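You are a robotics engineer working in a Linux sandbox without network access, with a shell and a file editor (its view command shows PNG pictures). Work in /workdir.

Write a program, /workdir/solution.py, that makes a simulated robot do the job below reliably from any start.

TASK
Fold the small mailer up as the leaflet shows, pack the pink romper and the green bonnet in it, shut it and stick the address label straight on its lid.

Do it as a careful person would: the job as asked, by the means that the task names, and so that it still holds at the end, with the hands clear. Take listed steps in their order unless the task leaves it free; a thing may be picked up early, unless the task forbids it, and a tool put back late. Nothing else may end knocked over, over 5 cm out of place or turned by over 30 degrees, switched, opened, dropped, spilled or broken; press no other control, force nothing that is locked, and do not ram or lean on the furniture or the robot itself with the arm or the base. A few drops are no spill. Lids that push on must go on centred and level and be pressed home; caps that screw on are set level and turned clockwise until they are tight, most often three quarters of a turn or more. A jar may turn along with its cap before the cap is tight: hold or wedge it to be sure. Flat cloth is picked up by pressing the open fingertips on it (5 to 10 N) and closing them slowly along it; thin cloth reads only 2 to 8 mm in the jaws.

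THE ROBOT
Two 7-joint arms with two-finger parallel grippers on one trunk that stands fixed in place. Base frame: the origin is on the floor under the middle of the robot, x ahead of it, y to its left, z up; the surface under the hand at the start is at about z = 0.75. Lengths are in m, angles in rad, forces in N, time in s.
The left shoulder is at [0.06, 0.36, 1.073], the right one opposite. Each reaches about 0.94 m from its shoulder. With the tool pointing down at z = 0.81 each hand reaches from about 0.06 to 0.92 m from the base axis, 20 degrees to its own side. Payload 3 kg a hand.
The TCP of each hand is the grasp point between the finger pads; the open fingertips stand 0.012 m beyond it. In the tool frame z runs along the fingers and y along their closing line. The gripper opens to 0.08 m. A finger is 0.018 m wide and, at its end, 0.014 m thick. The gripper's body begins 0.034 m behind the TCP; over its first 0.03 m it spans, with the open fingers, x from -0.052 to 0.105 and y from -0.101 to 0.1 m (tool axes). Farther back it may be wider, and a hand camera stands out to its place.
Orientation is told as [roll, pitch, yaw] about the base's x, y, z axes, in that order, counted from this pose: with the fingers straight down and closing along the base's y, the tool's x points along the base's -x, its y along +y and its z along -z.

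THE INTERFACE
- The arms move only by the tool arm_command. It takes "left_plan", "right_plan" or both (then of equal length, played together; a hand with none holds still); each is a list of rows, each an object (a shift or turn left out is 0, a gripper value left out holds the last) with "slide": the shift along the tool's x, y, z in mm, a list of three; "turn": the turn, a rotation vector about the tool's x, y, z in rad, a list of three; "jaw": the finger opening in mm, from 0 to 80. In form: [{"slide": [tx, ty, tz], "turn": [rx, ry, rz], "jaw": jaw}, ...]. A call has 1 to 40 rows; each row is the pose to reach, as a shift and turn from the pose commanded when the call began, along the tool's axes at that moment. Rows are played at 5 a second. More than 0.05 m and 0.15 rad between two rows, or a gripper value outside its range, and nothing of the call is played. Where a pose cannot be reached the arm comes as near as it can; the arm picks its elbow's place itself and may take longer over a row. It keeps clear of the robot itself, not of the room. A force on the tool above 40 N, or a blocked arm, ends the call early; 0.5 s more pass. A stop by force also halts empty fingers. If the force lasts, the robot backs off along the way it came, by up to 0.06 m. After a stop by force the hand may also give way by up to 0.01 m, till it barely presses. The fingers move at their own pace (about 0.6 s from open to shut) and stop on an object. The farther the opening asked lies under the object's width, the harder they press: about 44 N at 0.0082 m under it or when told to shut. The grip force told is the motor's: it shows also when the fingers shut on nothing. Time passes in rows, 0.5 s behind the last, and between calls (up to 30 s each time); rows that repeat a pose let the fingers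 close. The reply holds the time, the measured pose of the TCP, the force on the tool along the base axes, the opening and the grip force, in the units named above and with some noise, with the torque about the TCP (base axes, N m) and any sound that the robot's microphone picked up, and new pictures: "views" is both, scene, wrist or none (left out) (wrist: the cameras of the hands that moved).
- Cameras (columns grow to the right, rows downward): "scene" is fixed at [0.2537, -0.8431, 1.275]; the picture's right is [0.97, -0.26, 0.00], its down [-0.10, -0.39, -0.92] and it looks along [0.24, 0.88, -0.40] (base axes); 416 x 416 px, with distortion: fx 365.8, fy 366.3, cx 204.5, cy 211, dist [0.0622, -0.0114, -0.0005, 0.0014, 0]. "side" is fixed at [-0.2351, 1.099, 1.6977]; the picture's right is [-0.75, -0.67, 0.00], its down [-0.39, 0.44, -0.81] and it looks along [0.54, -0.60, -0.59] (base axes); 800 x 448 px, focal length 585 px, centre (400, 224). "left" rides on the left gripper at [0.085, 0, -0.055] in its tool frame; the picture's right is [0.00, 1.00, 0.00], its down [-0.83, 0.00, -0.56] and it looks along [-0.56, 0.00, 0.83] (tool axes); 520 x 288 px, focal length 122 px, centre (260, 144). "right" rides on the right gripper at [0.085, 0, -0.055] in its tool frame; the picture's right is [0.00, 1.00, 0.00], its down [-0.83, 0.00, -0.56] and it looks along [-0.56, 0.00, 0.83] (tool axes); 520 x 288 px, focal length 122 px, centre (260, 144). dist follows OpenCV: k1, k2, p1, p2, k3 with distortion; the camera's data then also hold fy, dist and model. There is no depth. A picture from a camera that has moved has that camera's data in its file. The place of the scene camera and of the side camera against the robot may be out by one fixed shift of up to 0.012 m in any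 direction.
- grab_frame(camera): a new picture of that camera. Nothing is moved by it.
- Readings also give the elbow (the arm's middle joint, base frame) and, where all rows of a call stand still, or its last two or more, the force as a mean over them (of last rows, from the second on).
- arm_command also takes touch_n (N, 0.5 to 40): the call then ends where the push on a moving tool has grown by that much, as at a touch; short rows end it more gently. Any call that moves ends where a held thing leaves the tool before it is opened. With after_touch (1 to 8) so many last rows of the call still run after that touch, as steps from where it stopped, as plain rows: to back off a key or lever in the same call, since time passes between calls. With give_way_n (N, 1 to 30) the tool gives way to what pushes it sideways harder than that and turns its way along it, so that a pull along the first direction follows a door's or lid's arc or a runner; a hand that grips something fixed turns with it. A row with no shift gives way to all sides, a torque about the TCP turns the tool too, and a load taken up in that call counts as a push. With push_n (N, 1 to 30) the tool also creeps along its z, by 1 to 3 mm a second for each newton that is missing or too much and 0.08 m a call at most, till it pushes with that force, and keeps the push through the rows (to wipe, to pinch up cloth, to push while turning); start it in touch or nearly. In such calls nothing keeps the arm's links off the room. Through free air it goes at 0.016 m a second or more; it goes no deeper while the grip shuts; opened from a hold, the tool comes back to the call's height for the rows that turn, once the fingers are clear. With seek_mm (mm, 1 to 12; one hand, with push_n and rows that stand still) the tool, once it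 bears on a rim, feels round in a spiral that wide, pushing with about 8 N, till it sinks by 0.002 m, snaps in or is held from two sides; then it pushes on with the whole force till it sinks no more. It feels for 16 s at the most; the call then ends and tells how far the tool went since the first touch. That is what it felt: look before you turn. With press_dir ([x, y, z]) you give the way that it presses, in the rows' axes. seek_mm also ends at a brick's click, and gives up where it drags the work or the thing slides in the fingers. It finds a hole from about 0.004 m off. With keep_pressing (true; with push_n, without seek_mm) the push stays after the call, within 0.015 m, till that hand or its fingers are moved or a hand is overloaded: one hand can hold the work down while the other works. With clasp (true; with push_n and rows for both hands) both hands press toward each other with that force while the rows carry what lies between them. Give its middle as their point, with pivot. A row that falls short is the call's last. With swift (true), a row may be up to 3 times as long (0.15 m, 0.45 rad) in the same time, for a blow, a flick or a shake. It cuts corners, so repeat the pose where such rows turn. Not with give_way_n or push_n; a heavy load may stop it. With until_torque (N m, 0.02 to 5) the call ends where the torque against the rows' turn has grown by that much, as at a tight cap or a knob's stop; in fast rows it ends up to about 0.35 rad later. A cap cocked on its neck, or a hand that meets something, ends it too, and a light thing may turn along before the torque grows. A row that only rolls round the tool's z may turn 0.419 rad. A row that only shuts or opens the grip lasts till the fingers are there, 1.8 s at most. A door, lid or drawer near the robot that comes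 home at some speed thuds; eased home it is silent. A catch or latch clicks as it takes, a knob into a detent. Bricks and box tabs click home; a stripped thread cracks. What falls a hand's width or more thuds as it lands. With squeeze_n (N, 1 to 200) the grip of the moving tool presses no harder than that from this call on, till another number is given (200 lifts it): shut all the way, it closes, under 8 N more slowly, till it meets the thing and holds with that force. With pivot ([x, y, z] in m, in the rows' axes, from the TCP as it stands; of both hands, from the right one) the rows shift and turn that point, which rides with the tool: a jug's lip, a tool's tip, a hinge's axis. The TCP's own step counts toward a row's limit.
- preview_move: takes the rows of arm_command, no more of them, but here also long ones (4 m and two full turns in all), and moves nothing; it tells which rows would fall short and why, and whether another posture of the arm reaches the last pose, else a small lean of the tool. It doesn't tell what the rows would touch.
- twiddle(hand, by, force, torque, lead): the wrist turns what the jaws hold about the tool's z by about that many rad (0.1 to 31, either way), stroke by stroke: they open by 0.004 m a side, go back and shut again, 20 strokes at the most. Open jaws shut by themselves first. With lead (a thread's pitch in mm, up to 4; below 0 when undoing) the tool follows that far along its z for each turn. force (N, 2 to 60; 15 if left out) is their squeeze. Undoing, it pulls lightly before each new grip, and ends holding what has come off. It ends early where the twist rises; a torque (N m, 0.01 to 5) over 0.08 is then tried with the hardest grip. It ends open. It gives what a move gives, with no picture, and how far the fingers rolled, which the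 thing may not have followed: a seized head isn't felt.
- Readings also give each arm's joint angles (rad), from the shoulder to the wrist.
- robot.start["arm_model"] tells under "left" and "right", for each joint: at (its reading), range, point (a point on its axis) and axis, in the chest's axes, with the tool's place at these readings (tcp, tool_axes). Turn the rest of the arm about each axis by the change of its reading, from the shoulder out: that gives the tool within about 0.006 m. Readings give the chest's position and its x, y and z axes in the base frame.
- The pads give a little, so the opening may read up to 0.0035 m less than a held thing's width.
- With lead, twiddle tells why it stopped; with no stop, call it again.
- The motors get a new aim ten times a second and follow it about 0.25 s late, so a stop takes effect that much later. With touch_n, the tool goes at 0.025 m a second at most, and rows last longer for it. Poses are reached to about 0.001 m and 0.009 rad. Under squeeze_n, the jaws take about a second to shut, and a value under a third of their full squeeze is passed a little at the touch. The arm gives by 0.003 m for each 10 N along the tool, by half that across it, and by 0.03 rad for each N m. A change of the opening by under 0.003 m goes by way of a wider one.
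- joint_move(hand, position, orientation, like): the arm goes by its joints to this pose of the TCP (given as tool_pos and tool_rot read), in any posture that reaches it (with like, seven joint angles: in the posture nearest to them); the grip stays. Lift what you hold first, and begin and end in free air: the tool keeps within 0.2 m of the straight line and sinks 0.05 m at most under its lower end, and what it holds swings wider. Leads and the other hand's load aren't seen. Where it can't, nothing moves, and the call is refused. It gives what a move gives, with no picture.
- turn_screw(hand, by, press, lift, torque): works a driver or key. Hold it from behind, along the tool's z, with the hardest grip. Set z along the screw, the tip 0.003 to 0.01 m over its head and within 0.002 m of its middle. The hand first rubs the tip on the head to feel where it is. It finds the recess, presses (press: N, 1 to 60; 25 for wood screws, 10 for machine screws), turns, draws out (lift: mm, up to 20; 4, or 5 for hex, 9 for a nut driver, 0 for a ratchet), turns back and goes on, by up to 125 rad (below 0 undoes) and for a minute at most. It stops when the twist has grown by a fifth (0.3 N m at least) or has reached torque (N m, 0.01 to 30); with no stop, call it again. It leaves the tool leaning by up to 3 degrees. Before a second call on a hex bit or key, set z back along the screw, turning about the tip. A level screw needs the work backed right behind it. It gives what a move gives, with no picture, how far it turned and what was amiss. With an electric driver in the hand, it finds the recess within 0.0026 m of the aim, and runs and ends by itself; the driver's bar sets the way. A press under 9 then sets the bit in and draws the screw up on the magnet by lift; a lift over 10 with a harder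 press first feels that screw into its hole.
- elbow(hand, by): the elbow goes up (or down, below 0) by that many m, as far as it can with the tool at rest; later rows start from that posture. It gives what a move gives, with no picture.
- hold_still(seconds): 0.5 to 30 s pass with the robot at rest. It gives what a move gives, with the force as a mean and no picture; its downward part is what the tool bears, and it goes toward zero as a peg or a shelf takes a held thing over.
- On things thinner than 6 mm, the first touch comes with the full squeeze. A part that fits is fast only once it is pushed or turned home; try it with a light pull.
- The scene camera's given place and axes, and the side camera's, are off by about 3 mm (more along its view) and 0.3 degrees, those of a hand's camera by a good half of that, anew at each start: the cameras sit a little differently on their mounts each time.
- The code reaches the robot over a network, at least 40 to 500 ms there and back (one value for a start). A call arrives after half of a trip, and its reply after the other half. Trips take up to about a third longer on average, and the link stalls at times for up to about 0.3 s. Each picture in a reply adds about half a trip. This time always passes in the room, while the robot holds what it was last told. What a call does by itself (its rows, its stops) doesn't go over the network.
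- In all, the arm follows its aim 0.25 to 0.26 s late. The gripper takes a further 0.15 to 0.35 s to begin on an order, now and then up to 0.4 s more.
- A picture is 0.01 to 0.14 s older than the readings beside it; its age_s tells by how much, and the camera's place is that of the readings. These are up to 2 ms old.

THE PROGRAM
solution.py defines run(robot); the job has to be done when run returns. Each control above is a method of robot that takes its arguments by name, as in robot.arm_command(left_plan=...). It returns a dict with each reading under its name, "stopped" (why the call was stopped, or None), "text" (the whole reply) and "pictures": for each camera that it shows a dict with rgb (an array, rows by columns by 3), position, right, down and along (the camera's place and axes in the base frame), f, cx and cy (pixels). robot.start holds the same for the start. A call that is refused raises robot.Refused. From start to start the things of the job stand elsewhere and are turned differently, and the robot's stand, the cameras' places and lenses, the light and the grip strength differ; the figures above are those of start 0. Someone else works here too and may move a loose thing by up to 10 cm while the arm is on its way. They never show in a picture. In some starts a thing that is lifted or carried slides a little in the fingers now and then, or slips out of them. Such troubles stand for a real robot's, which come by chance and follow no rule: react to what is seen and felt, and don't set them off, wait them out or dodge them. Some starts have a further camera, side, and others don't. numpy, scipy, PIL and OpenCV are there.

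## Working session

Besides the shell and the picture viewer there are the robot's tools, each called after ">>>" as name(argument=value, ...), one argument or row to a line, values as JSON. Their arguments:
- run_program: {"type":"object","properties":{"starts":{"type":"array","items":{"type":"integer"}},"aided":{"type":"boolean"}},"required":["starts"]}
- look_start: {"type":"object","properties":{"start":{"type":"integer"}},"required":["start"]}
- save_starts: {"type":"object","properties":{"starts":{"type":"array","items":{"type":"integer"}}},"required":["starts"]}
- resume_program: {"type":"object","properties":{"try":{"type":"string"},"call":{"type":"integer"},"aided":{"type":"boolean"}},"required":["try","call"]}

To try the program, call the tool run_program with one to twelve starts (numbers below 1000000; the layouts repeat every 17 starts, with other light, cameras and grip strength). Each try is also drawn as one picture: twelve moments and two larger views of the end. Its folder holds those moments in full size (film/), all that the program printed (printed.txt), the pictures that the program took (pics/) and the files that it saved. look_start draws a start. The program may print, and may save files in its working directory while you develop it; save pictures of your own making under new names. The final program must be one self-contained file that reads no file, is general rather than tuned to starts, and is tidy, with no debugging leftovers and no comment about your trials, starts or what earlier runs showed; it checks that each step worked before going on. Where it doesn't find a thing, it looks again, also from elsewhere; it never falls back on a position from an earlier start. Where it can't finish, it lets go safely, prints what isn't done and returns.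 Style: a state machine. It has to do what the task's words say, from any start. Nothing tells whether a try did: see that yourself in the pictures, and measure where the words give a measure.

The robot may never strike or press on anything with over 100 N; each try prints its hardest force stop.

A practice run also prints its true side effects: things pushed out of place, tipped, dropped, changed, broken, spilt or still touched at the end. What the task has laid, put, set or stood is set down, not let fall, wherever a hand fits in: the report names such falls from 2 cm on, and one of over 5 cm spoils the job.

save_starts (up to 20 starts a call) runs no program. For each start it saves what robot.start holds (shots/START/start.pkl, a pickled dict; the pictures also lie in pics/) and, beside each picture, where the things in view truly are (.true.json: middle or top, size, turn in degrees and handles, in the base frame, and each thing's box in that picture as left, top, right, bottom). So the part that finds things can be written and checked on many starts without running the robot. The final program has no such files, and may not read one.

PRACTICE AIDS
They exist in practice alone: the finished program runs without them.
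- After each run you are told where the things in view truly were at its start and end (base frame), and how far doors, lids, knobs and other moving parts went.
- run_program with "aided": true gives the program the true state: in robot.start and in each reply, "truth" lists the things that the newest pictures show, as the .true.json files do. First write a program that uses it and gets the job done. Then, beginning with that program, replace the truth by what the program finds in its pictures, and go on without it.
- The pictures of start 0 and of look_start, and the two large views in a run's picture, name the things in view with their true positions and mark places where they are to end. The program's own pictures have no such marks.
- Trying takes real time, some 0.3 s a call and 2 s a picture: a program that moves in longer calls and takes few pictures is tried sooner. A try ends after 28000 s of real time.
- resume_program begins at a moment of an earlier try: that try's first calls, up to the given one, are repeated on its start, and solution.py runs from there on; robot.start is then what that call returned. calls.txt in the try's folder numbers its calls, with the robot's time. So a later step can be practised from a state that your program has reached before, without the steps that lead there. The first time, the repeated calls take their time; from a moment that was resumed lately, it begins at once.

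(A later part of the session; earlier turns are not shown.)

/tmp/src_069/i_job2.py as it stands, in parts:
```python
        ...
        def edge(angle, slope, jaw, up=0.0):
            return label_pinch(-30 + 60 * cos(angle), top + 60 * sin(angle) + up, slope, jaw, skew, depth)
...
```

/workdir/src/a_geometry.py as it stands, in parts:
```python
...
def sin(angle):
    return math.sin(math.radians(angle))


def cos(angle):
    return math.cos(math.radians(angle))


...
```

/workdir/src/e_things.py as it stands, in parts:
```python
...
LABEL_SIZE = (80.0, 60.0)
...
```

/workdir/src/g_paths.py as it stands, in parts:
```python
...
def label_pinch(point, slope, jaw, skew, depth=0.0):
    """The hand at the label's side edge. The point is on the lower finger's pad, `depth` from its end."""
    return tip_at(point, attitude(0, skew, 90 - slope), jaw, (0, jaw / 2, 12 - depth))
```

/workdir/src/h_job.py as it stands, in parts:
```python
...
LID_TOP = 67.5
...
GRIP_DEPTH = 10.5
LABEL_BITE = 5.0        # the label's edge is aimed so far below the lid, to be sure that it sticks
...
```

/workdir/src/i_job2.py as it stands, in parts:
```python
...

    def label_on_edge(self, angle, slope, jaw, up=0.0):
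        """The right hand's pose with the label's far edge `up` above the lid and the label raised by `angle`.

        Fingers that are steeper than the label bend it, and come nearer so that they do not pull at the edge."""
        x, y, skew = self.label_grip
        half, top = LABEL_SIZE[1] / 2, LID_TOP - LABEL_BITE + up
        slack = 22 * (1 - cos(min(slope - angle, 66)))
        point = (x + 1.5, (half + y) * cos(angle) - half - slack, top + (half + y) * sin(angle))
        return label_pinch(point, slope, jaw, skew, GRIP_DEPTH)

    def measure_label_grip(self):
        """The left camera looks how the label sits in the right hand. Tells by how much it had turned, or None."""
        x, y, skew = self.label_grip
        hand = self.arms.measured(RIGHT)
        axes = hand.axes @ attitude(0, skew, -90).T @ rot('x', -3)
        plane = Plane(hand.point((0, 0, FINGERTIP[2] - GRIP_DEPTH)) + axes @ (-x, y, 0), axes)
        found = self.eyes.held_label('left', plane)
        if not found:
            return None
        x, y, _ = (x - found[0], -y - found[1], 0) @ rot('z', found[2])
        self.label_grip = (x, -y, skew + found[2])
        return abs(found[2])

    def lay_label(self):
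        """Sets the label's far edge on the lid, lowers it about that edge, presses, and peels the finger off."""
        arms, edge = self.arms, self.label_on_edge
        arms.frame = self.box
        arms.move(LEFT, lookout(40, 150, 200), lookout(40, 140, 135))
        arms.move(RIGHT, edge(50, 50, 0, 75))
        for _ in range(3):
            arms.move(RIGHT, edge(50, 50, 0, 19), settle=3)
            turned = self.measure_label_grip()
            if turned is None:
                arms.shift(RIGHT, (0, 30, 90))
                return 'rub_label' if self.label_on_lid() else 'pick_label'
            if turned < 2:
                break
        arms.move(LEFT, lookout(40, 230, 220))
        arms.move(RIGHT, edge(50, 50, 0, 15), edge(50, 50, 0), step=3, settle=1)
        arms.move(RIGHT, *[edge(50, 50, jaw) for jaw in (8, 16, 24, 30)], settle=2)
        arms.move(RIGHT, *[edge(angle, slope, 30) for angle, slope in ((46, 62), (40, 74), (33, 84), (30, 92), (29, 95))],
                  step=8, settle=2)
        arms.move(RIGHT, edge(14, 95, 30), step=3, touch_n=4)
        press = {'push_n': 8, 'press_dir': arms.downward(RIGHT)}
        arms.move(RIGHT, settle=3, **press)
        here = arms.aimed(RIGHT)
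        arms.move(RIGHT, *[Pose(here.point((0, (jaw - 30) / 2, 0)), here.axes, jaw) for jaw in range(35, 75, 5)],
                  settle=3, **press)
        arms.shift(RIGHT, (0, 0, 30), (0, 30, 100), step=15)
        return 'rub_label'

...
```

```bash
cd /workdir && cat src/h_job.py && sed -n 1,191p src/i_job2.py
```

```text
# ------------------------------------------------------------------------------------------------------ the job

FINGER_ROOM = 189.0     # nearer than this, a finger below the table top meets the robot
WORK_X = 555.0          # where both arms have room to fold the sides
LID_TOP = 67.5
LABEL_HEIGHT = 75.0
LABEL_GRIP = (-31.5, 30.0)
GRIP_DEPTH = 10.5
LABEL_BITE = 5.0        # the label's edge is aimed so far below the lid, to be sure that it sticks
MOST_VISITS = 3

# state: (what it does, the creases that are in doubt when it has failed and by how many degrees)
STATES = {
    'survey': ('find the flat mailer', None),
    'overhang': ("slide the blank to the table's edge", {}),
    'crease_back': ('crease the back wall', {'floor': 15, 'back': 15}),
    'raise_front': ('fold the front wall up', {'floor': 15, 'front': 40}),
    'push_in': ('push the blank back in', {'floor': 15}),
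    'raise_back': ('fold the back wall up', {'floor': 15, 'front': 6, 'back': 25}),
    'fold_right': ('fold and lock the right wall', {'front': 6, 'back': 6, 'right front ear': 40, 'right back ear': 40,
                                                    'right outer': 30, 'right top': 20, 'right inner': 20}),
    'fold_left': ('fold and lock the left wall', {'front': 6, 'back': 6, 'left front ear': 40, 'left back ear': 40,
                                                  'left outer': 30, 'left top': 20, 'left inner': 20}),
    'pack_romper': ('pack the romper', {'front': 3, 'back': 3}),
    'pack_bonnet': ('pack the bonnet', {'front': 3, 'back': 3}),
    'crease_flaps': ('fold the tuck flap and the left wing', {'lid': 6, 'tuck': 30, 'left wing': 40}),
    'crease_right_wing': ('fold the right wing', {'lid': 6, 'right wing': 40}),
    'shut': ('shut the lid', {'lid': 40, 'tuck': 15}),
    'pick_label': ('take the label', {'lid': 4}),
    'lay_label': ('lay the label on the lid', {'lid': 4}),
    'rub_label': ('rub the label down', {'lid': 4}),
}


class SidePlan(NamedTuple):
    """How a side is folded: the front wall's angle in the holding hand, the back wall's angle and how much it
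    yields, and the line and angle of the roll that lifts the flap off the table."""
    front: float
    back: float
    give: float
    pivot: float
    roll: float


SIDE_PLANS = {RIGHT: SidePlan(78, 80, 1.0, 238, 13.5), LEFT: SidePlan(83, 84, 0.4, 104, 20.5)}


class Job:
    """The state machine. Each state checks its own result and returns the name of the next, or raises Trouble."""

    def __init__(self, robot):
        self.arms = Arms(robot)
        self.eyes = Eyes(robot, self.arms)
        self.box = None
        self.middle = self.left_end = 0.0       # the y of the blank as found, and of the free table's left end
        self.put_down = {}                      # hand: how it sets down what it holds
        self.label_grip = (*LABEL_GRIP, 0.0)    # the jaws' x and y on the label, and their skew

    # ---- helpers

    def place_box(self, box):
        self.box = self.arms.frame = box

    def expect(self, side=None, **folds):
        self.box.folds.update(self.named(side, folds))

    def fold(self, side, name):
        return self.box.folds[f'{SIDE[side]} {name}']

    @staticmethod
    def named(side, folds):
        prefix = SIDE[side] + ' ' if side else ''
        return {name if name in PANELS else prefix + name.replace('_', ' '): value for name, value in folds.items()}

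    def look(self, side=None, **uncertain):
        """Finds the mailer anew. The creases named are uncertain by so many degrees."""
        self.place_box(self.eyes.mailer(self.box, self.eyes.views(*ALL_CAMERAS), self.named(side, uncertain)))

    def park(self, side):
        """Brings a hand up beside the mailer, with its elbow up."""
        self.arms.home(side, HOME.shifted(y=max(side * self.box.y, side * self.box.y / 2)))

    def look_from_above(self, side=None, **uncertain):
        self.arms.frame = self.box
        for hand in self.arms.inmost_first():
            self.park(hand)
        x = max(-20.0, 370 - self.box.x)
        self.arms.move_both({hand: [lookout(x, 190, 215)] for hand in SIDE}, settle=2)
        self.look(side, **uncertain)

    def hold_wall(self, side, angle, radius=38.0, y=70.0, tilt=10.0, jaw=36):
        """Takes the front wall between the fingers and brings it to `angle`."""
        arms, now = self.arms, self.box.folds['front']
        arms.move(side, wall_grip(now, 160, y, tilt).shifted(x=-10).opened(jaw), wall_grip(now, 78, y, tilt))
        arms.move(side, wall_grip(now, radius, y, tilt), step=15, settle=1)
        arms.jaws(side, 0)
        arms.move(side, wall_grip(angle, radius, y, tilt), step=4, settle=1)
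        if not 1.5 < arms.width(side) < 4.5:
            raise Trouble('the front wall is not between the fingers')
        self.expect(front=angle)
        self.put_down[side] = partial(self.let_go_wall, side, radius, y, tilt, max(22, jaw - 6))

    def let_go_wall(self, side, radius, y, tilt, jaw):
        arms, angle = self.arms, self.box.folds['front']
        pose = wall_grip(angle, radius, y, tilt)
        arms.move(side, pose, pose.opened(jaw), step=20)
        arms.move(side, wall_grip(angle, 82, y, tilt), wall_grip(angle, 150, y, tilt).shifted(x=-15), step=30)

    def let_go(self, side):
        self.put_down.pop(side)()

    def carry(self, side, grip, x, y):
        """Slides the mailer, held by its front wall, to a new place and presses it down. The other hand looks at it."""
        arms = self.arms
        arms.shift(side, (0, 0, 2))
        self.place_box(Mailer(x, y, 0.0, self.box.folds))
        arms.move(side, grip.shifted(z=2), step=20, turn=4)
        arms.move(side, grip.shifted(z=-4), step=2, settle=2)
        arms.move(-side, lookout(-20, 200, 200), settle=2)
        self.look(back=4)
        self.park(-side)

    # ---- finding the blank

    def survey(self):
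        arms, eyes = self.arms, self.eyes
        arms.frame = BASE
        for side in arms.inmost_first():
            arms.home(side)
        for x in (470, 600, 380):
            arms.move_both({side: [lookout(x, 170, 260)] for side in SIDE}, settle=2)
            views = eyes.views('left', 'right')
            blank = eyes.blank(views)
            if blank:
                break
        else:
            raise Trouble('the flat mailer is not to be seen')
        self.place_box(blank)
        arms.move_both({side: [lookout(20, 170, 170)] for side in SIDE}, settle=2)
        views += eyes.views(*ALL_CAMERAS)
        arms.move_both({side: [tip_at((70, 200, 150), attitude(60, -10))] for side in SIDE}, settle=2)
        views += eyes.views('left', 'right')
        self.place_box(eyes.calibrate(blank, views))
        eyes.table_edge = find_table_edge(views[:4], self.box)
        if not eyes.table_edge:
            raise Trouble("the table's front edge is not to be seen")
        self.middle, self.left_end = self.box.y, find_left_end(views, WORK_X, self.box.y)
        return 'overhang'

    # ---- the front and back walls

    def overhang(self):
        """Slides the blank till its front edge stands out over the table's, where a finger can get under it."""
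        arms, edge = self.arms, self.eyes.table_edge
        depth = 0.8
        for _ in range(5):
            start = self.box
            inward, along, _ = edge.from_base(start.origin)
            room = edge.to_base((0, along + 105 * self.pusher(), 0))[0] - FINGER_ROOM
            wanted = float(np.clip(room, 10, 15))
            if 8.5 < -FRONT_EDGE - inward < wanted + 2.5 and abs(start.yaw - edge.yaw) < 2:
                return 'crease_back'
            x, y, _ = edge.to_base((-FRONT_EDGE - wanted, along, 0))
            way = 1 if start.x > x - 2 else -1
            arms.move_both({side: [flap_hook(way, 9, 130), flap_hook(way, 9, 30)] for side in SIDE}, settle=2)
            self.look()
            if np.linalg.norm(self.box.origin - start.origin) < 4:
                self.slide_blank(way, Mailer(x, y, edge.yaw, start.folds), depth)
                depth = 0.3
            arms.move_both({side: [arms.aimed(side).shifted(4 * way, 0, 3), arms.aimed(side).shifted(45, 0, 130)]
                            for side in SIDE}, settle=2)
            self.look()
        raise Trouble("the blank will not stay at the table's edge")

    def slide_blank(self, way, goal, z):
        """Both hands set their fingertips, `z` above the table, at the side flaps' edges and draw the blank along."""
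        arms, start = self.arms, self.box
        arms.move_both({side: [flap_hook(way, 9, 6)] for side in SIDE}, step=12, settle=1)
        arms.move_both({side: [flap_hook(way, 9, z)] for side in SIDE}, step=1)
        self.place_box(goal)
        begin = {side: goal.pose_from_base(side, start.pose_to_base(side, flap_hook(way, 0, z))) for side in SIDE}
        arms.move_both({side: [begin[side], flap_hook(way, 0, z)] for side in SIDE}, step=4, settle=2)

    def touch_front_edge(self, side, crease):
        """Brings the finger up to the blank's front edge and tells how far that lies from where it was expected."""
        arms, pose = self.arms, front_push(crease, 0, 14)
        arms.move(side, pose.shifted(x=-4), step=15)
        if not arms.move(side, pose.shifted(x=5), step=1, touch_n=2):
            raise Trouble("the blank's front edge was not felt")
        return arms.actual(side).tcp[0] - pose.tcp[0]

    def pusher(self):
        return RIGHT if self.box.y > 20 else LEFT

    def crease_back(self):
        """Pins the back wall and lifts all that lies before it, so that the lid will stand clear of the table."""
        if self.box.folds['back'] > 18:
            return 'raise_front'
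        arms, pusher = self.arms, self.pusher()
        start = front_push(HALF_DEPTH, 0, 14)
        arms.move_both({pusher: [start.shifted(0, 0, 110), start.shifted(-14, 0, 50), start.shifted(-14, 0, 25)],
                        -pusher: [floor_pin(100, 110, -25), floor_pin(100, 60, -25), floor_pin(100, 8, -25)]})
        arms.move(-pusher, floor_pin(100, -2, -25), floor_pin(97, -2, -25), step=2)
        arms.pin(-pusher, 24)
        off = self.touch_front_edge(pusher, HALF_DEPTH)

        def lifted(angle, depth=10, firm=0.0):
            return front_push(HALF_DEPTH, angle, depth).shifted(x=off + firm)
        arms.move(pusher, *[lifted(angle, depth, 1.5) for angle, depth in ((2, 12), (5, 11), (10, 10), (17, 10), (25, 10))],
                  step=8)
        arms.move(pusher, *[lifted(angle, 10, 1) for angle in range(32, 73, 8)], step=15, settle=2)
        arms.move(pusher, lifted(60), lifted(48), lifted(36), lifted(28, 10, -20), step=25)
        arms.unpin(-pusher)
        arms.move(-pusher, floor_pin(80, 90, -30), settle=2)
        self.expect(floor=30, back=30)
        self.look(floor=10, back=10)
        if self.box.folds['back'] < 18:
            raise Trouble('the back crease did not take')
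        return 'raise_front'

    def raise_front(self):
        """Pins the floor and folds the front wall far past upright, because card springs back."""
        if self.box.folds['front'] > 65:
            return 'push_in'
        arms, pusher = self.arms, self.pusher()
        start = front_push(-HALF_DEPTH, 0, 14)

        def rocking(angle):
            return floor_pin(HALF_DEPTH - 34.5 * cos(angle) + 2.5 * sin(angle), 1.25 + 34.5 * sin(angle) + 1.25 * cos(angle), -30)
        arms.move_both({-pusher: [floor_pin(80, 70, -30), floor_pin(35, 60, -30), rocking(50)],
                        pusher: [start.shifted(-14, 0, 95), start.shifted(-18, 0, 50), start.shifted(-14, 0, 25)]})
        arms.move(-pusher, rocking(30), rocking(15), rocking(5), step=6)
        arms.move(-pusher, floor_pin(14, -2, -30), floor_pin(11, -2, -30), step=2)
        arms.pin(-pusher, 24)
        self.expect(floor=0)
        self.look()
        off = self.touch_front_edge(pusher, -HALF_DEPTH)

        def face(angle, radius=56):
            return front_push(-HALF_DEPTH, angle, 0, radius).shifted(x=off)
        arms.move(pusher, *[front_push(-HALF_DEPTH, angle, depth).shifted(x=off + firm) for angle, depth, firm in
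                            ((5, 13, 1.5), (12, 11, 1.5), (25, 9, 1.5), (45, 8, 0.5), (60, 8, 0))], step=4)
        arms.move(pusher, *[face(angle) for angle in (75, 90, 103, 115, 128, 140)], step=8, settle=2)
        arms.wait(22)
        arms.move(pusher, face(115), face(95), face(70), face(70, 110), step=20)
        arms.shift(pusher, (0, 50, 50))
        arms.unpin(-pusher)
        arms.shift(-pusher, (5, 0, 50), (30, 0, 150), step=25)
        self.expect(front=82, floor=self.box.folds['back'])
        self.look_from_above(floor=15)
        return 'push_in'

    def push_in(self):
        """Pushes the blank back from the table's edge, to where both arms have room."""
        arms, pusher = self.arms, self.pusher()
        way = min(500.0, self.eyes.table_edge.x + 268) - self.box.x
        if way > 10:
            arms.shift(-pusher, (0, 50, 0))
            arms.move(pusher, front_nudge(-70, 150), front_nudge(-70, 80), front_nudge(-60, 54))
            arms.move(pusher, front_nudge(way - 36, 54), step=10, settle=1)
            arms.shift(pusher, (-15, 0, 10), (-25, 30, 140))
            self.box.x += way
            self.look_from_above(floor=15)
        return 'raise_back'

    def raise_back(self):
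        """Pins the left flap and pushes the back wall far past upright, by the lid's far end."""
        if self.box.folds['back'] > 73:
            return 'fold_right'
        arms, y = self.arms, float(np.interp(self.box.y, (-100, -50, 0, 100), (-25, 0, 0, 35)))
        arms.move(LEFT, flap_pin(0).shifted(90, 10, 150), flap_pin(45))
        arms.move(LEFT, flap_pin(30), flap_pin(15), flap_pin(4), step=10)
        arms.move(LEFT, flap_pin(0).shifted(z=-2), step=2)
        arms.pin(LEFT, 26)
        self.expect(floor=0)
        self.look(front=6, back=6)
        if self.box.folds['front'] < 65:
            raise Trouble('the front wall did not stay up')
        rest, lean = self.box.folds['back'], 8
        arms.move(RIGHT, tip_at((150, 90, 230), attitude(), 0), back_push(rest + 14, 0, 250, y, lean),
                  back_push(rest - 4, 20, 228, y, lean))
        arms.move(RIGHT, *[back_push(angle, 20, 217.5, y, lean) for angle in np.linspace(rest - 1, 84, 8)],
                  *[back_push(angle, 0, 196, y) for angle in (92, 100, 108, 116, 124, 132, 138)], step=25)
        arms.move(RIGHT, back_push(144, 0, 196, y), step=8, settle=2)
        arms.wait(25)
        arms.move(RIGHT, *[back_push(angle, 0, radius, y) for angle, radius in (
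            (130, 196), (115, 196), (100, 198), (88, 204), (79, 215), (76, 270))], step=30)
        arms.shift(RIGHT, (0, 130, 20))
        arms.unpin(LEFT)
        arms.shift(LEFT, (10, 10, 40), (80, 30, 150))
        self.expect(back=79)
        self.look_from_above(front=4, back=8)
        if self.box.folds['back'] < 73:
            raise Trouble('the back wall did not stay up')
        return 'fold_right'
< truncated lines 296-313 >
...   if self.locked(side):
            return
        if self.fold(side, 'inner') > 35:
            raise Trouble(f'the {SIDE[side]} flap has curled up and cannot be rolled again')
        arms, holder, plan = self.arms, -side, SIDE_PLANS[side]
        arms.move(side, lookout(0, 230, 260))
        self.hold_wall(holder, plan.front)
        self.carry(holder, wall_grip(plan.front), WORK_X, y)
        if not self.ears_in(side):
            self.fold_ears(side, plan)
        self.raise_flap(side, plan)
        arms.move(holder, *[wall_grip(angle).shifted(z=-4) for angle in (84, 87, 90)], step=4, settle=2)
        self.expect(front=90)
        arms.move(side, roller(135, 121, 20), roller(135, 121, 44), roller(135, 121, 70), step=8, settle=2)
        arms.move(side, roller(121, 120, 70), roller(100, 118, 70), roller(77, 107, 70), step=9, settle=2)
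        if side == RIGHT:
            self.let_go(holder)
            self.box.y += 5     # once it is free, the mailer gives way to the hand on its flap
            self.hold_back_upright(holder)
        self.latch(side)
        self.let_go(holder)
        self.expect(side, front=86, back=89, outer=90, top=84, inner=96, front_ear=90, back_ear=90)
        self.look_from_above(side, front=4, back=4, outer=15)
        if not self.locked(side):
            raise Trouble(f'the {SIDE[side]} wall did not lock')
        self.expect(side, outer=90)

    def ears_in(self, side):
        return min(self.fold(side, 'front ear'), self.fold(side, 'back ear')) > 55

    def fold_ears(self, side, plan):
        arms, path = self.arms, front_ear_path(plan.front)
        arms.move(side, path[0].shifted(-10, 60, 200), path[0].shifted(-10, 0, 70), path[0])
        arms.move(side, *path[1:], step=8, settle=2)
        arms.wait(18)
        arms.shift(side, (10, 25, 0), (10, 50, 20), (10, 70, 100), step=25)
        low, high = back_ear_paths(plan.back, plan.give)
        arms.move(side, low[0].shifted(-30, 20, 110), low[0].shifted(0, 10, 30), *low[:2])
        arms.move(side, *low[2:], step=8, settle=2)
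        arms.wait(6)
        arms.shift(side, (5, 25, 8), (5, 55, 30), (-20, 80, 100), step=25)
        self.park(side)
        arms.move(side, high[0].shifted(-30, 15, 90), high[0].shifted(-8, 8, 25), *high[:2])
        arms.move(side, *high[2:], step=8, settle=2)
        arms.wait(18)
        arms.shift(side, (-3, 22, 0), (-8, 45, 12), (-35, 70, 100), step=25, settle=2)
        self.expect(side, front_ear=83, back_ear=83)
        self.look(side, back=5, front_ear=15, back_ear=15)
        if not self.ears_in(side):
            raise Trouble(f'a {SIDE[side]} ear did not stay in')

    def raise_flap(self, side, plan):
        """The holding hand rolls the mailer till the flap is off the table, and lowers it onto the other's fingers."""
        arms, holder, held = self.arms, -side, wall_grip(plan.front)
        inmost = (plan.pivot + 241) * cos(plan.roll) - plan.pivot - 20

        def rolled(*shares):
            return [held.turned(rot('x', -plan.roll * share), np.array([0, plan.pivot, 0])) for share in shares]
        arms.move_both({holder: rolled(0, 0.25, 0.5, 0.75, 1), side: [scoop(245, 170)]}, step=20)
        arms.move(side, scoop(245, 80))
        arms.move(side, scoop(inmost, 80), step=12, settle=1)
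        arms.move_both({holder: rolled(*np.linspace(5 / 6, 0, 6)) + [held.shifted(z=-4)],
                        side: [scoop(min(y, inmost), 80) for y in (207, 205, 202, 197, 191, 184, 182)]}, step=12, settle=2)
        self.expect(side, outer=40, top=7, inner=6)
        self.look(side, outer=20)
        if self.fold(side, 'outer') < 25:
            raise Trouble(f'the {SIDE[side]} flap slipped off the fingers')
        arms.move(side, *[under_flap(*step) for step in (
            (56, 90, 30, 112, -20), (58, 60, 24, 114, -24), (60, 30, 16, 116, -24), (62, 0, 10, 118, -20),
            (72, 0, 0, 118, -14), (80, 0, 0, 120, -14), (90, 0, 0, 120, -14))], step=12, settle=2)

    def hold_back_upright(self, side):
        """The first side only locks with the back wall upright, so this hand takes the tuck flap and sets it so."""
        arms, angle = self.arms, self.box.folds['back']
        arms.move(side, tip_at((-30, 90, 250), attitude(-90, 0, 10), 80), tuck_grip(angle, 250), tuck_grip(angle), settle=1)
        arms.jaws(side, 0)
        if arms.width(side) < 1.5:
            raise Trouble('the tuck flap is not between the fingers')
        arms.move(side, *[tuck_grip(step).shifted(z=-1) for step in np.linspace(angle, 92, 5)[1:]], step=10, settle=2)
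        self.put_down[side] = partial(self.let_go_tuck, side)

    def let_go_tuck(self, side):
        self.arms.jaws(side, 60)
        self.arms.shift(side, (0, 0, 45), (-60, 80, 45))

    def latch(self, side):
        """Rolls the inner wall down, pinches the side flat and presses till its tab clicks home."""
        arms = self.arms
        arms.heard.clear()
        arms.move(side, roller(60, 92, 70), roller(52, 70, 70), step=10, settle=2)
        for rest in ((52, 55, 70), (52, 55, 60)), ((54, 40, 60), (54, 40, 54)), ((60, 27, 47),):
            arms.move(side, *[roller(*step) for step in rest], step=8, settle=2)
        y = 99.5
        for z in (15, 13, 11, 9):
            arms.move(side, roller(y - 21, 27, 28), step=4, settle=2, squeeze_n=200)
            arms.move(side, roller(y, 27, 0), step=4, settle=5)
            for _ in range(3):
                drag = arms.force(side)[1]
                if abs(drag) < 2.5:
                    break
                y += 0.6 * drag
                arms.move(side, roller(y, 27, 0), step=2, settle=3)
            arms.move(side, settle=2, squeeze_n=8)
            arms.move(side, roller(y, z, 0), step=2, settle=3)
            arms.move(side, roller(y, z + 4, 0), roller(y - 15, z + 4, 30), settle=2)
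            if 'click' in arms.heard:
                break
        arms.shift(side, (0, 0, 60), (-20, 60, 130), step=20, squeeze_n=200)

    # ---- the garments

    def pack_romper(self):
        self.pack('pink', 30)
        return 'pack_bonnet'

    def pack_bonnet(self):
        self.pack('green', 33)
        return 'crease_flaps'

    def pack(self, colour, height):
        arms = self.arms
        arms.move(RIGHT, lookout(-20, 235, 215))
        if self.is_packed(colour):
            return
        self.pick_garment(colour)
        arms.frame = self.box

        def held(x, y, z):
            return tip_at((x, y, z), attitude(lean=13))
        arms.move(LEFT, held(-22, 170, 175), held(-7, 15, 175), settle=1)
        if arms.width(LEFT) < 1:
            raise Trouble(f'the {colour} garment slipped from the fingers')
        arms.move(LEFT, held(-5, 15, height + 55), held(-3, 28, height + 22), held(-2, 36, height), step=20, settle=2)
        arms.jaws(LEFT, 44)
        del self.put_down[LEFT]
        arms.move(LEFT, held(-7, 34, 110), held(-30, 40, 180), step=25)
        if not self.is_packed(colour):
            raise Trouble(f'the {colour} garment is not in the mailer')
        self.look(front=3, back=3)

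    def is_packed(self, colour):
        self.arms.move(LEFT, lookout(-10, 40, 215), settle=2)
        return self.eyes.packed(colour, self.box) > 1000

    def seek_garment(self, colour):
        arms, edge = self.arms, self.eyes.table_edge
        arms.frame = BASE
        for x, y in ((190, 370), (170, 500), (260, 180)):
            place = Frame(edge.x + x, self.middle + y)
            arms.move(LEFT, lookout(min(place.x + 40, 655), place.y - 40, 260), settle=2)
            ends = self.eyes.garment(colour, place, 250)
            if ends and np.linalg.norm(ends[0].origin - self.box.origin) > HALF_WIDTH + 25:
                return ends
        raise Trouble(f'the {colour} garment is not to be seen')

    def pick_garment(self, colour):
        """Presses the open fingers on one end of the garment and shuts them along it."""
        arms, ends = self.arms, self.seek_garment(colour)
        for _ in range(4):
            aimed_at = arms.frame = self.end_in_reach(ends)
            arms.move(LEFT, garment_pinch(150), garment_pinch(40), settle=2)
            ends = self.eyes.garment(colour, aimed_at, 120)
            if ends and np.linalg.norm(ends[0].origin - aimed_at.origin) < 12:
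                arms.frame = min(ends, key=lambda end: abs(end.yaw - aimed_at.yaw))
                if self.pinch_up():
                    self.put_down[LEFT] = partial(self.put_garment_back, arms.frame)
                    arms.shift(LEFT, (0, 0, 130))
                    return
                ends = None
            arms.move(LEFT, arms.aimed(LEFT).shifted(z=110).opened(78))
            ends = ends or self.seek_garment(colour)
        raise Trouble(f'the {colour} garment could not be picked up')

    def end_in_reach(self, ends):
        for end in ends:
            self.arms.frame = end
            if self.arms.reaches(LEFT, [garment_pinch(z) for z in (150, 40, 4)]):
                return end
        raise Trouble('the garment is out of reach')

    def pinch_up(self):
        arms = self.arms
        arms.move(LEFT, garment_pinch(22), step=12, settle=1)
        if not arms.move(LEFT, garment_pinch(4), step=3, touch_n=3):
            return False
        arms.jaws(LEFT, 78, 78, 78, 62, 46, 30, 15, 0, 0, push_n=10)
        arms.shift(LEFT, (0, 0, 40), step=15, settle=1)
        return arms.width(LEFT) > 1

    def put_garment_back(self, place):
        arms = self.arms
        if arms.width(LEFT) > 1:
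            arms.frame = place
            here = arms.aimed(LEFT)
            arms.move(LEFT, here.shifted(z=max(0.0, 190 - here.tcp[2])), garment_pinch(175).opened(0))
            arms.move(LEFT, garment_pinch(22).opened(0), garment_pinch(22), step=20, settle=2)

    # ---- the lid

    def crease_flaps(self):
        """The right hand holds the front wall while the left folds the lid's tuck flap and its left wing."""
        arms = self.arms
        self.look_from_above(front=3, back=3, lid=3)
        grip = (88, 50.0, 57.0, 35.0)
        self.park(LEFT)
        self.hold_wall(RIGHT, *grip, jaw=26)
        self.carry(RIGHT, wall_grip(*grip), WORK_X - 5, float(np.clip(-25, self.middle - 45, self.middle + 75)))
        lid = Lid(self.box.folds['back'])
        start = lid.tuck_push(0, 22)
        arms.move(LEFT, tip_at((-20, 90, 270), start.axes, 0), start.shifted(z=65), start, settle=1)
        arms.move(LEFT, *[lid.tuck_push(fold) for fold in (0, 15, 30, 45, 60, 75, 90, 100, 112, 121)], step=8, settle=2)
        arms.move(LEFT, lid.tuck_push(100), lid.tuck_push(80), lid.tuck_push(52), lid.tuck_push(52, 25), step=25)
        arms.move(LEFT, arms.aimed(LEFT).shifted(5, 25, 30), tip_at((30, 130, 270), attitude()))
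        self.crease_wing(LEFT, lid)
        self.let_go(RIGHT)
        arms.shift(RIGHT, (-30, 60, 40))
        self.expect(LEFT, tuck=58, wing=88)
        self.look_from_above(LEFT, back=3, lid=4, tuck=10, wing=12)
        if self.box.folds['tuck'] < 40 or self.fold(LEFT, 'wing') < 65:
            raise Trouble("the lid's tuck flap or left wing did not stay folded")
        return 'crease_right_wing'

    def crease_right_wing(self):
        arms = self.arms
        self.park(RIGHT)
        arms.move(LEFT, edge_pin(-110, 170), edge_pin(-90, 85), edge_pin(-49, 76), settle=1)
        arms.move(LEFT, edge_pin(-49, 66), step=3)
        arms.pin(LEFT, 14)
        self.crease_wing(RIGHT, Lid(self.box.folds['back']))
        arms.unpin(LEFT)
        arms.shift(LEFT, (-50, 0, 10), (-60, 40, 110))
        self.expect(RIGHT, wing=88)
        self.look_from_above(RIGHT, back=3, lid=4, tuck=6, wing=12)
        if self.fold(RIGHT, 'wing') < 65:
            raise Trouble("the lid's right wing did not stay folded")
        return 'shut'

    def crease_wing(self, side, lid):
        arms, start = self.arms, lid.wing_push(0, gap=24)
        arms.move(side, start.shifted(0, 75, 70), start.shifted(0, 40, 20), start, settle=1)
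        arms.move(side, *[lid.wing_push(fold) for fold in range(0, 106, 15)],
                  lid.wing_push(120, 39), lid.wing_push(132, 36), lid.wing_push(142, 34), step=8, settle=1)
        arms.move(side, lid.wing_push(153, 32), step=4, settle=2)
        arms.wait(20)
        clear = lid.wing_push(70, gap=25)
        arms.move(side, lid.wing_push(140, 34), *[lid.wing_push(fold) for fold in (120, 95, 70)],
                  clear, clear.shifted(-10, 50, 50), step=25)

    def shut(self):
        """The right hand pins the mailer. The left pinches the tuck flap, carries it down inside and presses."""
        arms, folds = self.arms, self.box.folds
        lid, tip, rest = Lid(91), folds['back'] + folds['lid'] - 90, folds['tuck']
        self.park(LEFT)
        self.park(RIGHT)
        arms.move(RIGHT, side_pin(190).shifted(-20, 50), side_pin(110).shifted(y=20), side_pin(78), settle=2)
        arms.move(RIGHT, side_pin(67), step=3)
        arms.pin(RIGHT, 24)
        start = lid.front_finger(tip, rest, -25, 14)
        arms.move(LEFT, start.shifted(-20, 30, 70), start.shifted(0, 0, 25), start, settle=2)
        arms.move(LEFT, *[lid.front_finger(*step, -25) for step in (
            (tip, rest), (7, rest + 4), (11, max(70, rest + 9)), (13, max(82, rest + 16)))], step=4)
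        arms.move(LEFT, lid.front_finger(14, 93, -27), step=4, settle=1)
        arms.move(LEFT, lid.pinch(18, 35).opened(46), step=4, settle=1)
        arms.jaws(LEFT, 35, settle=1)
        arms.move(LEFT, *[lid.pinch(tip, 35) for tip in (24, 30, 38, 46, 54)], lid.rear_finger(60, 24, 35), step=5, settle=1)
        arms.move(LEFT, *[lid.rear_finger(tip, lean, 35, 30, out) for tip, lean, out in (
            (66, 24, 0), (70, 20, 0), (75, 14, 0), (80, 6, 0), (85, -4, 1), (89, -8, 2))], step=4, turn=4, settle=2)
        arms.pin(LEFT, 12)
        arms.wait(30)
        arms.unpin(LEFT)
        arms.shift(LEFT, (0, 0, 25), (0, 20, 110), step=20)
        arms.unpin(RIGHT)
        arms.shift(RIGHT, (0, 20, 30), (0, 50, 110))
        self.expect(back=90, lid=91, tuck=88)
        self.look_from_above(front=3, lid=8)
        if self.lid_gap() > 14:
            raise Trouble('the lid did not stay shut')
        return 'pick_label'

    def lid_gap(self):
        return max(0.0, LID * cos(self.box.folds['back'] + self.box.folds['lid'] - 90))

    # ---- the label

    def seek_label(self):
        """The label's frame on its feeder."""
        arms, edge = self.arms, self.eyes.table_edge
        for x, y in ((125, 375), (200, 450), (200, 250)):
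            place = arms.frame = Frame(edge.x + x, self.middle - y)
            arms.move(RIGHT, lookout(60, -30, 230), settle=2)
            label = self.eyes.label('right', place, 130, 44, LABEL_HEIGHT)
            if label:
                arms.frame = label
                arms.move(RIGHT, lookout(50, 0, 150), settle=2)
                label = self.eyes.label('right', label, 110, 24, LABEL_HEIGHT)
            if label:
                return label
        raise Trouble('the label is not to be seen')
```

```bash
cd /workdir && cat src/b_arms.py src/g_paths.py; grep -n "LABEL" src/*.py | head -40
```

```text
# ---------------------------------------------------------------------------------------------------- the arms

HOME = Pose(np.array([520.0, 220.0, 270.0]), attitude())
HOME_JOINTS = [0.15, 0.05, 0.15, 2.25, 0.0, 0.85, 0.3]
BASE = Frame()


class Trouble(Exception):
    """A step did not go as it should."""


class Arms:
    """Moves the hands along poses given in `frame`, and reads what they feel."""

    def __init__(self, robot):
        self.robot, self.reply, self.frame = robot, robot.start, BASE
        self.aims = {side: self.measured(side)._replace(jaw=min(80.0, self.width(side))) for side in SIDE}
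        self.pressing, self.heard = set(), set()

    def reading(self, side, name):
        return np.array(self.reply[f'{SIDE[side]}_{name}'], float)

    def measured(self, side):
        axes = Rotation.from_euler('xyz', self.reading(side, 'tool_rot')).as_matrix() @ DOWN
        return Pose(self.reading(side, 'tool_pos') * 1000, axes)

    def resync(self, side):
        self.aims[side] = self.measured(side).opened(self.aims[side].jaw)

    def aimed(self, side):
        return self.frame.pose_from_base(side, self.aims[side])

    def actual(self, side):
        return self.frame.pose_from_base(side, self.measured(side))

    def width(self, side):
        return float(self.reading(side, 'width')) * 1000

    def force(self, side):
        return self.reading(side, 'wrist_force') @ self.frame.axes * (1, side, 1)

    def inmost_first(self):
        return sorted(SIDE, key=lambda side: side * self.reading(side, 'tool_pos')[1])

    def downward(self, side):
        return (-self.aims[side].axes[2]).tolist()

    def rows(self, side, poses, step, turn):
        """The path through poses of the base frame, cut into rows that are short enough."""
        last, rows = self.aims[side], []
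        for pose in poses:
            jaw = last.jaw if pose.jaw is None else pose.jaw
            shift, spin = pose.tcp - last.tcp, Rotation.from_matrix(last.axes.T @ pose.axes).as_rotvec()
            count = math.ceil(max(1, np.linalg.norm(shift) / step, math.degrees(np.linalg.norm(spin)) / turn) - 1e-3)
            for k in np.arange(1, count + 1) / count:
                rows.append(Pose(last.tcp + shift * k, last.axes @ Rotation.from_rotvec(spin * k).as_matrix(), jaw))
            last = pose.opened(jaw)
        return rows

    def plans(self, paths):
        plans = {}
        for side, rows in paths.items():
            tcp, axes, jaw = self.aims[side]
            held = all(row.jaw == jaw > 0 for row in rows) and abs(self.width(side) - jaw) < 3
            plans[SIDE[side] + '_plan'] = [
                {'slide': ((row.tcp - tcp) @ axes).round(3).tolist(),
                 'turn': Rotation.from_matrix(axes.T @ row.axes).as_rotvec().round(5).tolist(),
                 **({} if held else {'jaw': float(np.clip(row.jaw, 0, 80))})} for row in rows]
        return plans

    def play(self, paths, **options):
        """One call. Tells how it ended: None, 'touch', or 'slip' where the robot missed a thing in its jaws."""
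        try:
            self.reply = self.robot.arm_command(**self.plans(paths), **options)
        except self.robot.Refused as refusal:
            raise Trouble(f'a move was refused: {refusal}') from None
        self.pressing -= set(paths)
        if 'click' in self.reply['text']:
            self.heard.add('click')
        self.aims.update({side: rows[-1] for side, rows in paths.items()})
        stop, short = self.reply['stopped'], 'out of reach' in self.reply['text']
        for side in SIDE:
            if stop or short or (side in paths and 'push_n' in options):
                self.resync(side)
        if short:
            raise Trouble('a hand could not reach its place')
        if not stop:
            return None
        if 'as much as was asked' in stop:
            return 'touch'
        if 'left the tool' in stop:
            return 'slip'
        raise Trouble(stop)

    def move_both(self, paths, step=45.0, turn=8.0, settle=0, **options):
        """Plays a path for each hand named, then `settle` rows at rest. Tells whether a touch ended it."""
        paths = {side: [self.frame.pose_to_base(side, pose) for pose in poses] or [self.aims[side]]
                 for side, poses in paths.items()}
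        others = {side: [self.aims[side]] for side in SIDE if side not in paths and side not in self.pressing}
        slips = 0
        while any(paths.values()):
            paths = {side: self.rows(side, poses, step, turn) for side, poses in paths.items()}
            count, settle = max(map(len, paths.values())) + settle, 0
            paths = {side: rows + rows[-1:] * (count - len(rows)) for side, rows in paths.items()}
            ending, done = self.play({side: rows[:40] for side, rows in paths.items()}, **options), 40
            if ending == 'touch':
                return True
            if ending == 'slip':
                slips += 1
                if slips > 5:
                    raise Trouble('the grip keeps giving way')
                row = re.search(r'row (\d+)', self.reply['stopped'])
                done = min(int(row[1]) if row else 40, count) - 1
                if others:
                    self.play(others)
            paths = {side: rows[done:] for side, rows in paths.items()}
        return False

    def move(self, side, *poses, **how):
        return self.move_both({side: poses}, **how)

    def shift(self, side, *shifts, **how):
        here = self.aimed(side)
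        return self.move(side, *[here.shifted(*shift) for shift in shifts], **how)

    def jaws(self, side, *openings, **how):
        here = self.aimed(side)
        return self.move(side, *[here.opened(jaw) for jaw in openings], **how)

    def pin(self, side, force):
        """Presses straight down, and goes on pressing until this hand is moved again."""
        self.move(side, settle=4, push_n=force, keep_pressing=True, press_dir=self.downward(side))
        self.pressing.add(side)
        if self.force(side)[2] < force / 2:
            raise Trouble(f'the {SIDE[side]} hand found nothing to press on')

    def unpin(self, side):
        self.shift(side, (0, 0, 16), settle=2)
        self.resync(side)

    def withdraw(self, side):
        """Wherever a hand is: frees the card in its jaws, draws it back along its fingers and lifts it."""
        self.resync(side)
        if self.aims[side].jaw < 1.5 < self.width(side):
            self.jaws(side, self.width(side) + 22, settle=2, squeeze_n=200)
        here = self.aimed(side)
        back = here._replace(tcp=here.point((0, 0, -45)))
        if here.tcp[2] < 240:
            self.move(side, back, back.shifted(z=max(0.0, 240 - back.tcp[2])), step=20, squeeze_n=200)

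    def wait(self, seconds):
        self.reply = self.robot.hold_still(seconds=seconds)

    def reaches(self, side, poses):
        rows = [self.frame.pose_to_base(side, pose.opened(40)) for pose in poses]
        return 'fall short' not in self.robot.preview_move(**self.plans({side: rows}))['text']

    def home(self, side, pose=HOME):
        """Brings an arm that is in free air to a pose of the base frame, with its elbow up."""
        tcp, axes, _ = BASE.pose_to_base(side, pose)
        try:
            self.reply = self.robot.joint_move(
                hand=SIDE[side], position=(tcp / 1000).round(4).tolist(), like=HOME_JOINTS,
                orientation=Rotation.from_matrix(axes @ DOWN).as_euler('xyz').round(4).tolist())
        except self.robot.Refused as refusal:
            raise Trouble(f'a move was refused: {refusal}') from None
        self.pressing.discard(side)
        self.resync(side)
        if self.reply['stopped']:
            raise Trouble(self.reply['stopped'])
# ------------------------------------------------------------------------------- poses of a hand at the mailer

def lookout(x, y, z, jaw=0.0):
    """A pose from which the hand's camera looks straight down."""
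    return tip_at((x, y, z), attitude(lean=-30), jaw)


def flap_hook(way, gap, z):
    """Shut fingertips at the side flap's back edge (way 1) or front edge (way -1), `gap` short of it."""
    return against(np.array([way * (44.3 + gap), 200, z]), np.array([way, 0, 0]), attitude(yaw=60))


def floor_pin(x, z, lean):
    return tip_at((x, 45, z), attitude(lean=lean), 80, (-9, 0, 12))


def flap_pin(rocked):
    """Open fingertips on the side flap, which rocks with the floor about the back crease."""
    return tip_at((89 - 89 * cos(rocked), 200, CARD + 89 * sin(rocked)), attitude(-90, 0, 15), 66, (9, 0, 12))


def front_push(crease, angle, depth, radius=None):
    """One finger, `depth` above its end, on the card ahead of the crease at x = `crease`, raised by `angle`."""
    radius = radius or crease - FRONT_EDGE
    point = (crease - radius * cos(angle) - 1.25 * sin(angle), 105, 1.25 + radius * sin(angle) - 1.25 * cos(angle))
    return tip_at(point, attitude(lean=22), 80, (-9, 0, 12 - depth))


def front_nudge(x, z):
    """The open fingers' far corners at `x`: they push straight, one on either side of the middle."""
    return tip_at((x, 0, z), attitude(lean=15), 80, (-9, 0, 12))


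def back_push(angle, depth, radius, y, lean=0.0):
    """Shut fingers, `depth` above their end, behind the lid and the tuck flap, raised by `angle` with the back wall."""
    point = (HALF_DEPTH + radius * cos(angle) + 1.25 * sin(angle), y, 1.25 + radius * sin(angle) - 1.25 * cos(angle))
    lean = np.interp(angle, (35, 55, 92, 116), (lean, 0, 0, -12))
    return tip_at(point, attitude(0, lean, 15), 0, (9, 0, 12 - depth))


def wall_grip(angle, radius=38.0, y=70.0, tilt=10.0):
    """Fingers on either side of the front wall, their ends `radius` from its crease."""
    point = (-HALF_DEPTH - radius * cos(angle), y + (radius - 38) * sin(tilt) / cos(tilt), 1.25 + radius * sin(angle))
    return tip_at(point, rot('y', angle - 90) @ attitude(-90, 0, tilt))


def tuck_grip(angle, radius=197.0):
    """Fingers on either side of the tuck flap while it stands in line with the back wall."""
    return tip_at((HALF_DEPTH + radius * cos(angle), 60, 1.25 + radius * sin(angle)),
                  rot('y', 90 - angle) @ attitude(-90, 0, 10))


def ear_face(wall, wall_angle, radius, fold, out, gap=0.0):
    """A point off the outer face of an ear of the back wall (1) or front wall (-1), and the face's normal."""
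    up = np.array([wall * cos(wall_angle), 0, sin(wall_angle)])
    inward, side = np.array([-wall * sin(wall_angle), 0, cos(wall_angle)]), np.array([0.0, 1.0, 0.0])
    normal = side * sin(fold) - inward * cos(fold)
    hinge = (wall * HALF_DEPTH, 100, 1.25) + radius * up
    return hinge + out * (side * cos(fold) + inward * sin(fold)) + (1.25 + gap) * normal, normal


def front_ear_path(wall_angle):
    def finger(fold, out, corner, gap=0):
        return tip_at(ear_face(-1, wall_angle, 29, fold, out, gap)[0], attitude(lean=8), 0, (corner, -15, 12))
    return ([finger(0, 35, -9, gap) for gap in (14, 3)] + [finger(fold, 35, -9) for fold in (5, 15, 35, 55)]
            + [finger(75, 36, -9), finger(90, 42, -9)] + [finger(fold, 26, 9) for fold in (105, 120, 130)])


def back_ear_paths(wall_angle, give):
    """Two strokes: from the side, under the lid's wing, and then from above. The wall gives way to the push."""
    def low(fold, yields=0, out=36, gap=0):
        return against(*ear_face(1, wall_angle + yields * give, 36, fold, out, gap), attitude(83, 21, 55))

    def high(fold, yields=0, out=36, gap=0):
        return against(*ear_face(1, wall_angle + yields * give, 33, fold, out, gap), attitude(10, 22), 80, -1)
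    return ([low(0, 0, 50, 14), low(0, 0, 36, 14), low(0, 0, 36, 4), low(4, 10), low(12, 17), low(30, 15),
             low(50, 12), low(70, 6), low(88)],
            [high(45, 0, 56, 10), high(45, 0, 38, 8), high(55, 2), high(70, 4), high(90), high(105, -3),
             high(120, -5, 34), high(130, -7, 32), high(138, -8, 32)])


def scoop(y, z):
    return tip_at((0, y, z), attitude(90, 0, 38), 0, (9, 0, 12))


def under_flap(angle, yaw, tilt, radius, x):
    """Shut fingertips under the side flap, which is raised by `angle`."""
    gap = 1.25 + (9 * abs(sin(yaw)) + 15 * abs(cos(yaw))) * sin(min(90, angle + tilt))
    point = (x, HALF_WIDTH + radius * cos(angle) + gap * sin(angle), 1.25 + radius * sin(angle) - gap * cos(angle))
    return tip_at(point, attitude(yaw, 0, tilt), 0)


def roller(y, z, jaw):
    """The inner finger's pad at `y`; the other finger stays outside the side wall."""
    return tip_at((-12, y + jaw / 2, z), attitude(), jaw)


def edge_pin(x, z):
    return tip_at((x, 52, z), attitude(lean=5), 40)


def side_pin(z):
    """The far finger's end on the side wall, clear of the lid's wing. The other finger hangs free."""
    return tip_at((-16, 104.5, z), attitude(-90, -20, 22), 80, (-3.5, 54, 12))


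class Lid:
    """Places on the lid and its flaps. `tip` is how far the lid has come down from upright."""

    def __init__(self, back_wall):
        self.hinge = np.array([HALF_DEPTH + WALL * cos(back_wall), 0, 1.25 + WALL * sin(back_wall)])

    def point(self, tip, along, out=0.0):
        return self.hinge + (out * cos(tip) - along * sin(tip), 0, along * cos(tip) + out * sin(tip))

    def tuck_face(self, tip, fold, along, gap=0.0):
        normal = np.array([cos(tip + fold), 0, sin(tip + fold)])
        return self.point(tip, LID) + along * np.array([-normal[2], 0, normal[0]]) + (1.25 + gap) * normal, normal

    def tuck_push(self, fold, gap=0.0):
        return against(*self.tuck_face(0, fold, 46, gap), attitude(-90, 0, 5)).shifted(y=30)

    def wing_push(self, fold, out=42.0, gap=0.0):
        normal = np.array([cos(fold), sin(fold), 0])
        point = self.point(0, 46) + (-out * sin(fold), 91.5 + out * cos(fold), 0) + (1.25 + gap) * normal
        return against(point, normal, attitude(83, 21, 55))

    def front_finger(self, tip, fold, lean, gap=0.0):
        """Astride the ridge between lid and tuck flap, with the front finger on the flap."""
        return tip_at(self.tuck_face(tip, fold, 31, gap)[0], attitude(-90, lean), 46, (0, -24.3, 12))

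    def rear_finger(self, tip, lean, jaw, back=31.0, out=0.0):
        """Astride the ridge, with the rear finger on the lid, `back` from the ridge."""
        return tip_at(self.point(tip, LID - back, 1.25 + out), attitude(-90, lean), jaw, (0, jaw / 2 + 1.3, 12))

    def pinch(self, tip, jaw):
        """Astride the ridge, with both fingers on the card: the opening sets the fold of the tuck flap."""
        return self.rear_finger(tip, tip - math.degrees(math.asin(jaw / 66.4)), jaw)


def garment_pinch(z):
    """In the garment's frame: the open fingers on its axis, one on the garment and one past its far end."""
    return tip_at((0, 48, z), attitude(), 78)


def label_pinch(point, slope, jaw, skew, depth=0.0):
    """The hand at the label's side edge. The point is on the lower finger's pad, `depth` from its end."""
    return tip_at(point, attitude(0, skew, 90 - slope), jaw, (0, jaw / 2, 12 - depth))
src/e_things.py:4:LABEL_SIZE = (80.0, 60.0)
src/e_things.py:87:    rough, contrast = best_rectangle(visible_plan(view, whiteness, plane, half, height, 1.0), 1.0, LABEL_SIZE,
src/e_things.py:92:    return best_rectangle(image, 0.4, LABEL_SIZE, around(rough, (3.2, 3.2, 4), (0.4, 0.4, 0.5)), 3.5)[0]
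src/h_job.py:6:LABEL_HEIGHT = 75.0
src/h_job.py:7:LABEL_GRIP = (-31.5, 30.0)
src/h_job.py:9:LABEL_BITE = 5.0        # the label's edge is aimed so far below the lid, to be sure that it sticks
src/h_job.py:57:        self.label_grip = (*LABEL_GRIP, 0.0)    # the jaws' x and y on the label, and their skew
src/i_job2.py:183:            label = self.eyes.label('right', place, 130, 44, LABEL_HEIGHT)
src/i_job2.py:187:                label = self.eyes.label('right', label, 110, 24, LABEL_HEIGHT)
src/i_job2.py:200:            return label_pinch((LABEL_GRIP[0], y, z), slope, jaw, skew)
src/i_job2.py:207:        seen = self.eyes.label('right', label, 15, 8, LABEL_HEIGHT)
src/i_job2.py:214:        self.label_grip = (*LABEL_GRIP, skew)
src/i_job2.py:222:        half, top = LABEL_SIZE[1] / 2, LID_TOP - LABEL_BITE + up
```

```bash
cd /workdir && python3 - <<'E'
import re
p='src/i_job2.py'; s=open(p).read()
old=s[s.index("    def label_on_edge"):s.index("    def measure_label_grip")]
new='''    def label_on_edge(self, angle, slope, jaw, up=0.0):
        """The right hand's pose with the label's far edge `up` above the lid and the label raised by `angle`."""
        x, y, skew = self.label_grip
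        half, top = LABEL_SIZE[1] / 2, LID_TOP - LABEL_BITE + up
        point = (x + 1.5, (half + y) * cos(angle) - half, top + (half + y) * sin(angle))
        return label_pinch(point, slope, jaw, skew, GRIP_DEPTH)

'''
s=s.replace(old,new)
s=s.replace("edge(50, 50, 0, 75)","edge(50, 50, 0, 78)").replace("edge(50, 50, 0, 19)","edge(50, 50, 0, 22)").replace("edge(50, 50, 0, 15)","edge(50, 50, 0, 18)")
s=s.replace("edge(14, 95, 30)","edge(17, 95, 30)").replace("((46, 62), (40, 74), (33, 84), (30, 92), (29, 95))","((46, 62), (41, 74), (35, 84), (33, 92), (32, 95))")
open(p,'w').write(s)
p='src/h_job.py'; s=open(p).read()
s=s.replace("LABEL_BITE = 5.0 ","LABEL_BITE = 8.0 ")
open(p,'w').write(s)
E
python3 build.py fall=0 recover=1 resume=072_start43:lay_label,072_start41:lay_label,072_start39:lay_label
```

```text
072_start43 lay_label call 337 t 762.7
072_start41 lay_label call 346 t 835.6
072_start39 lay_label call 329 t 771.6
```

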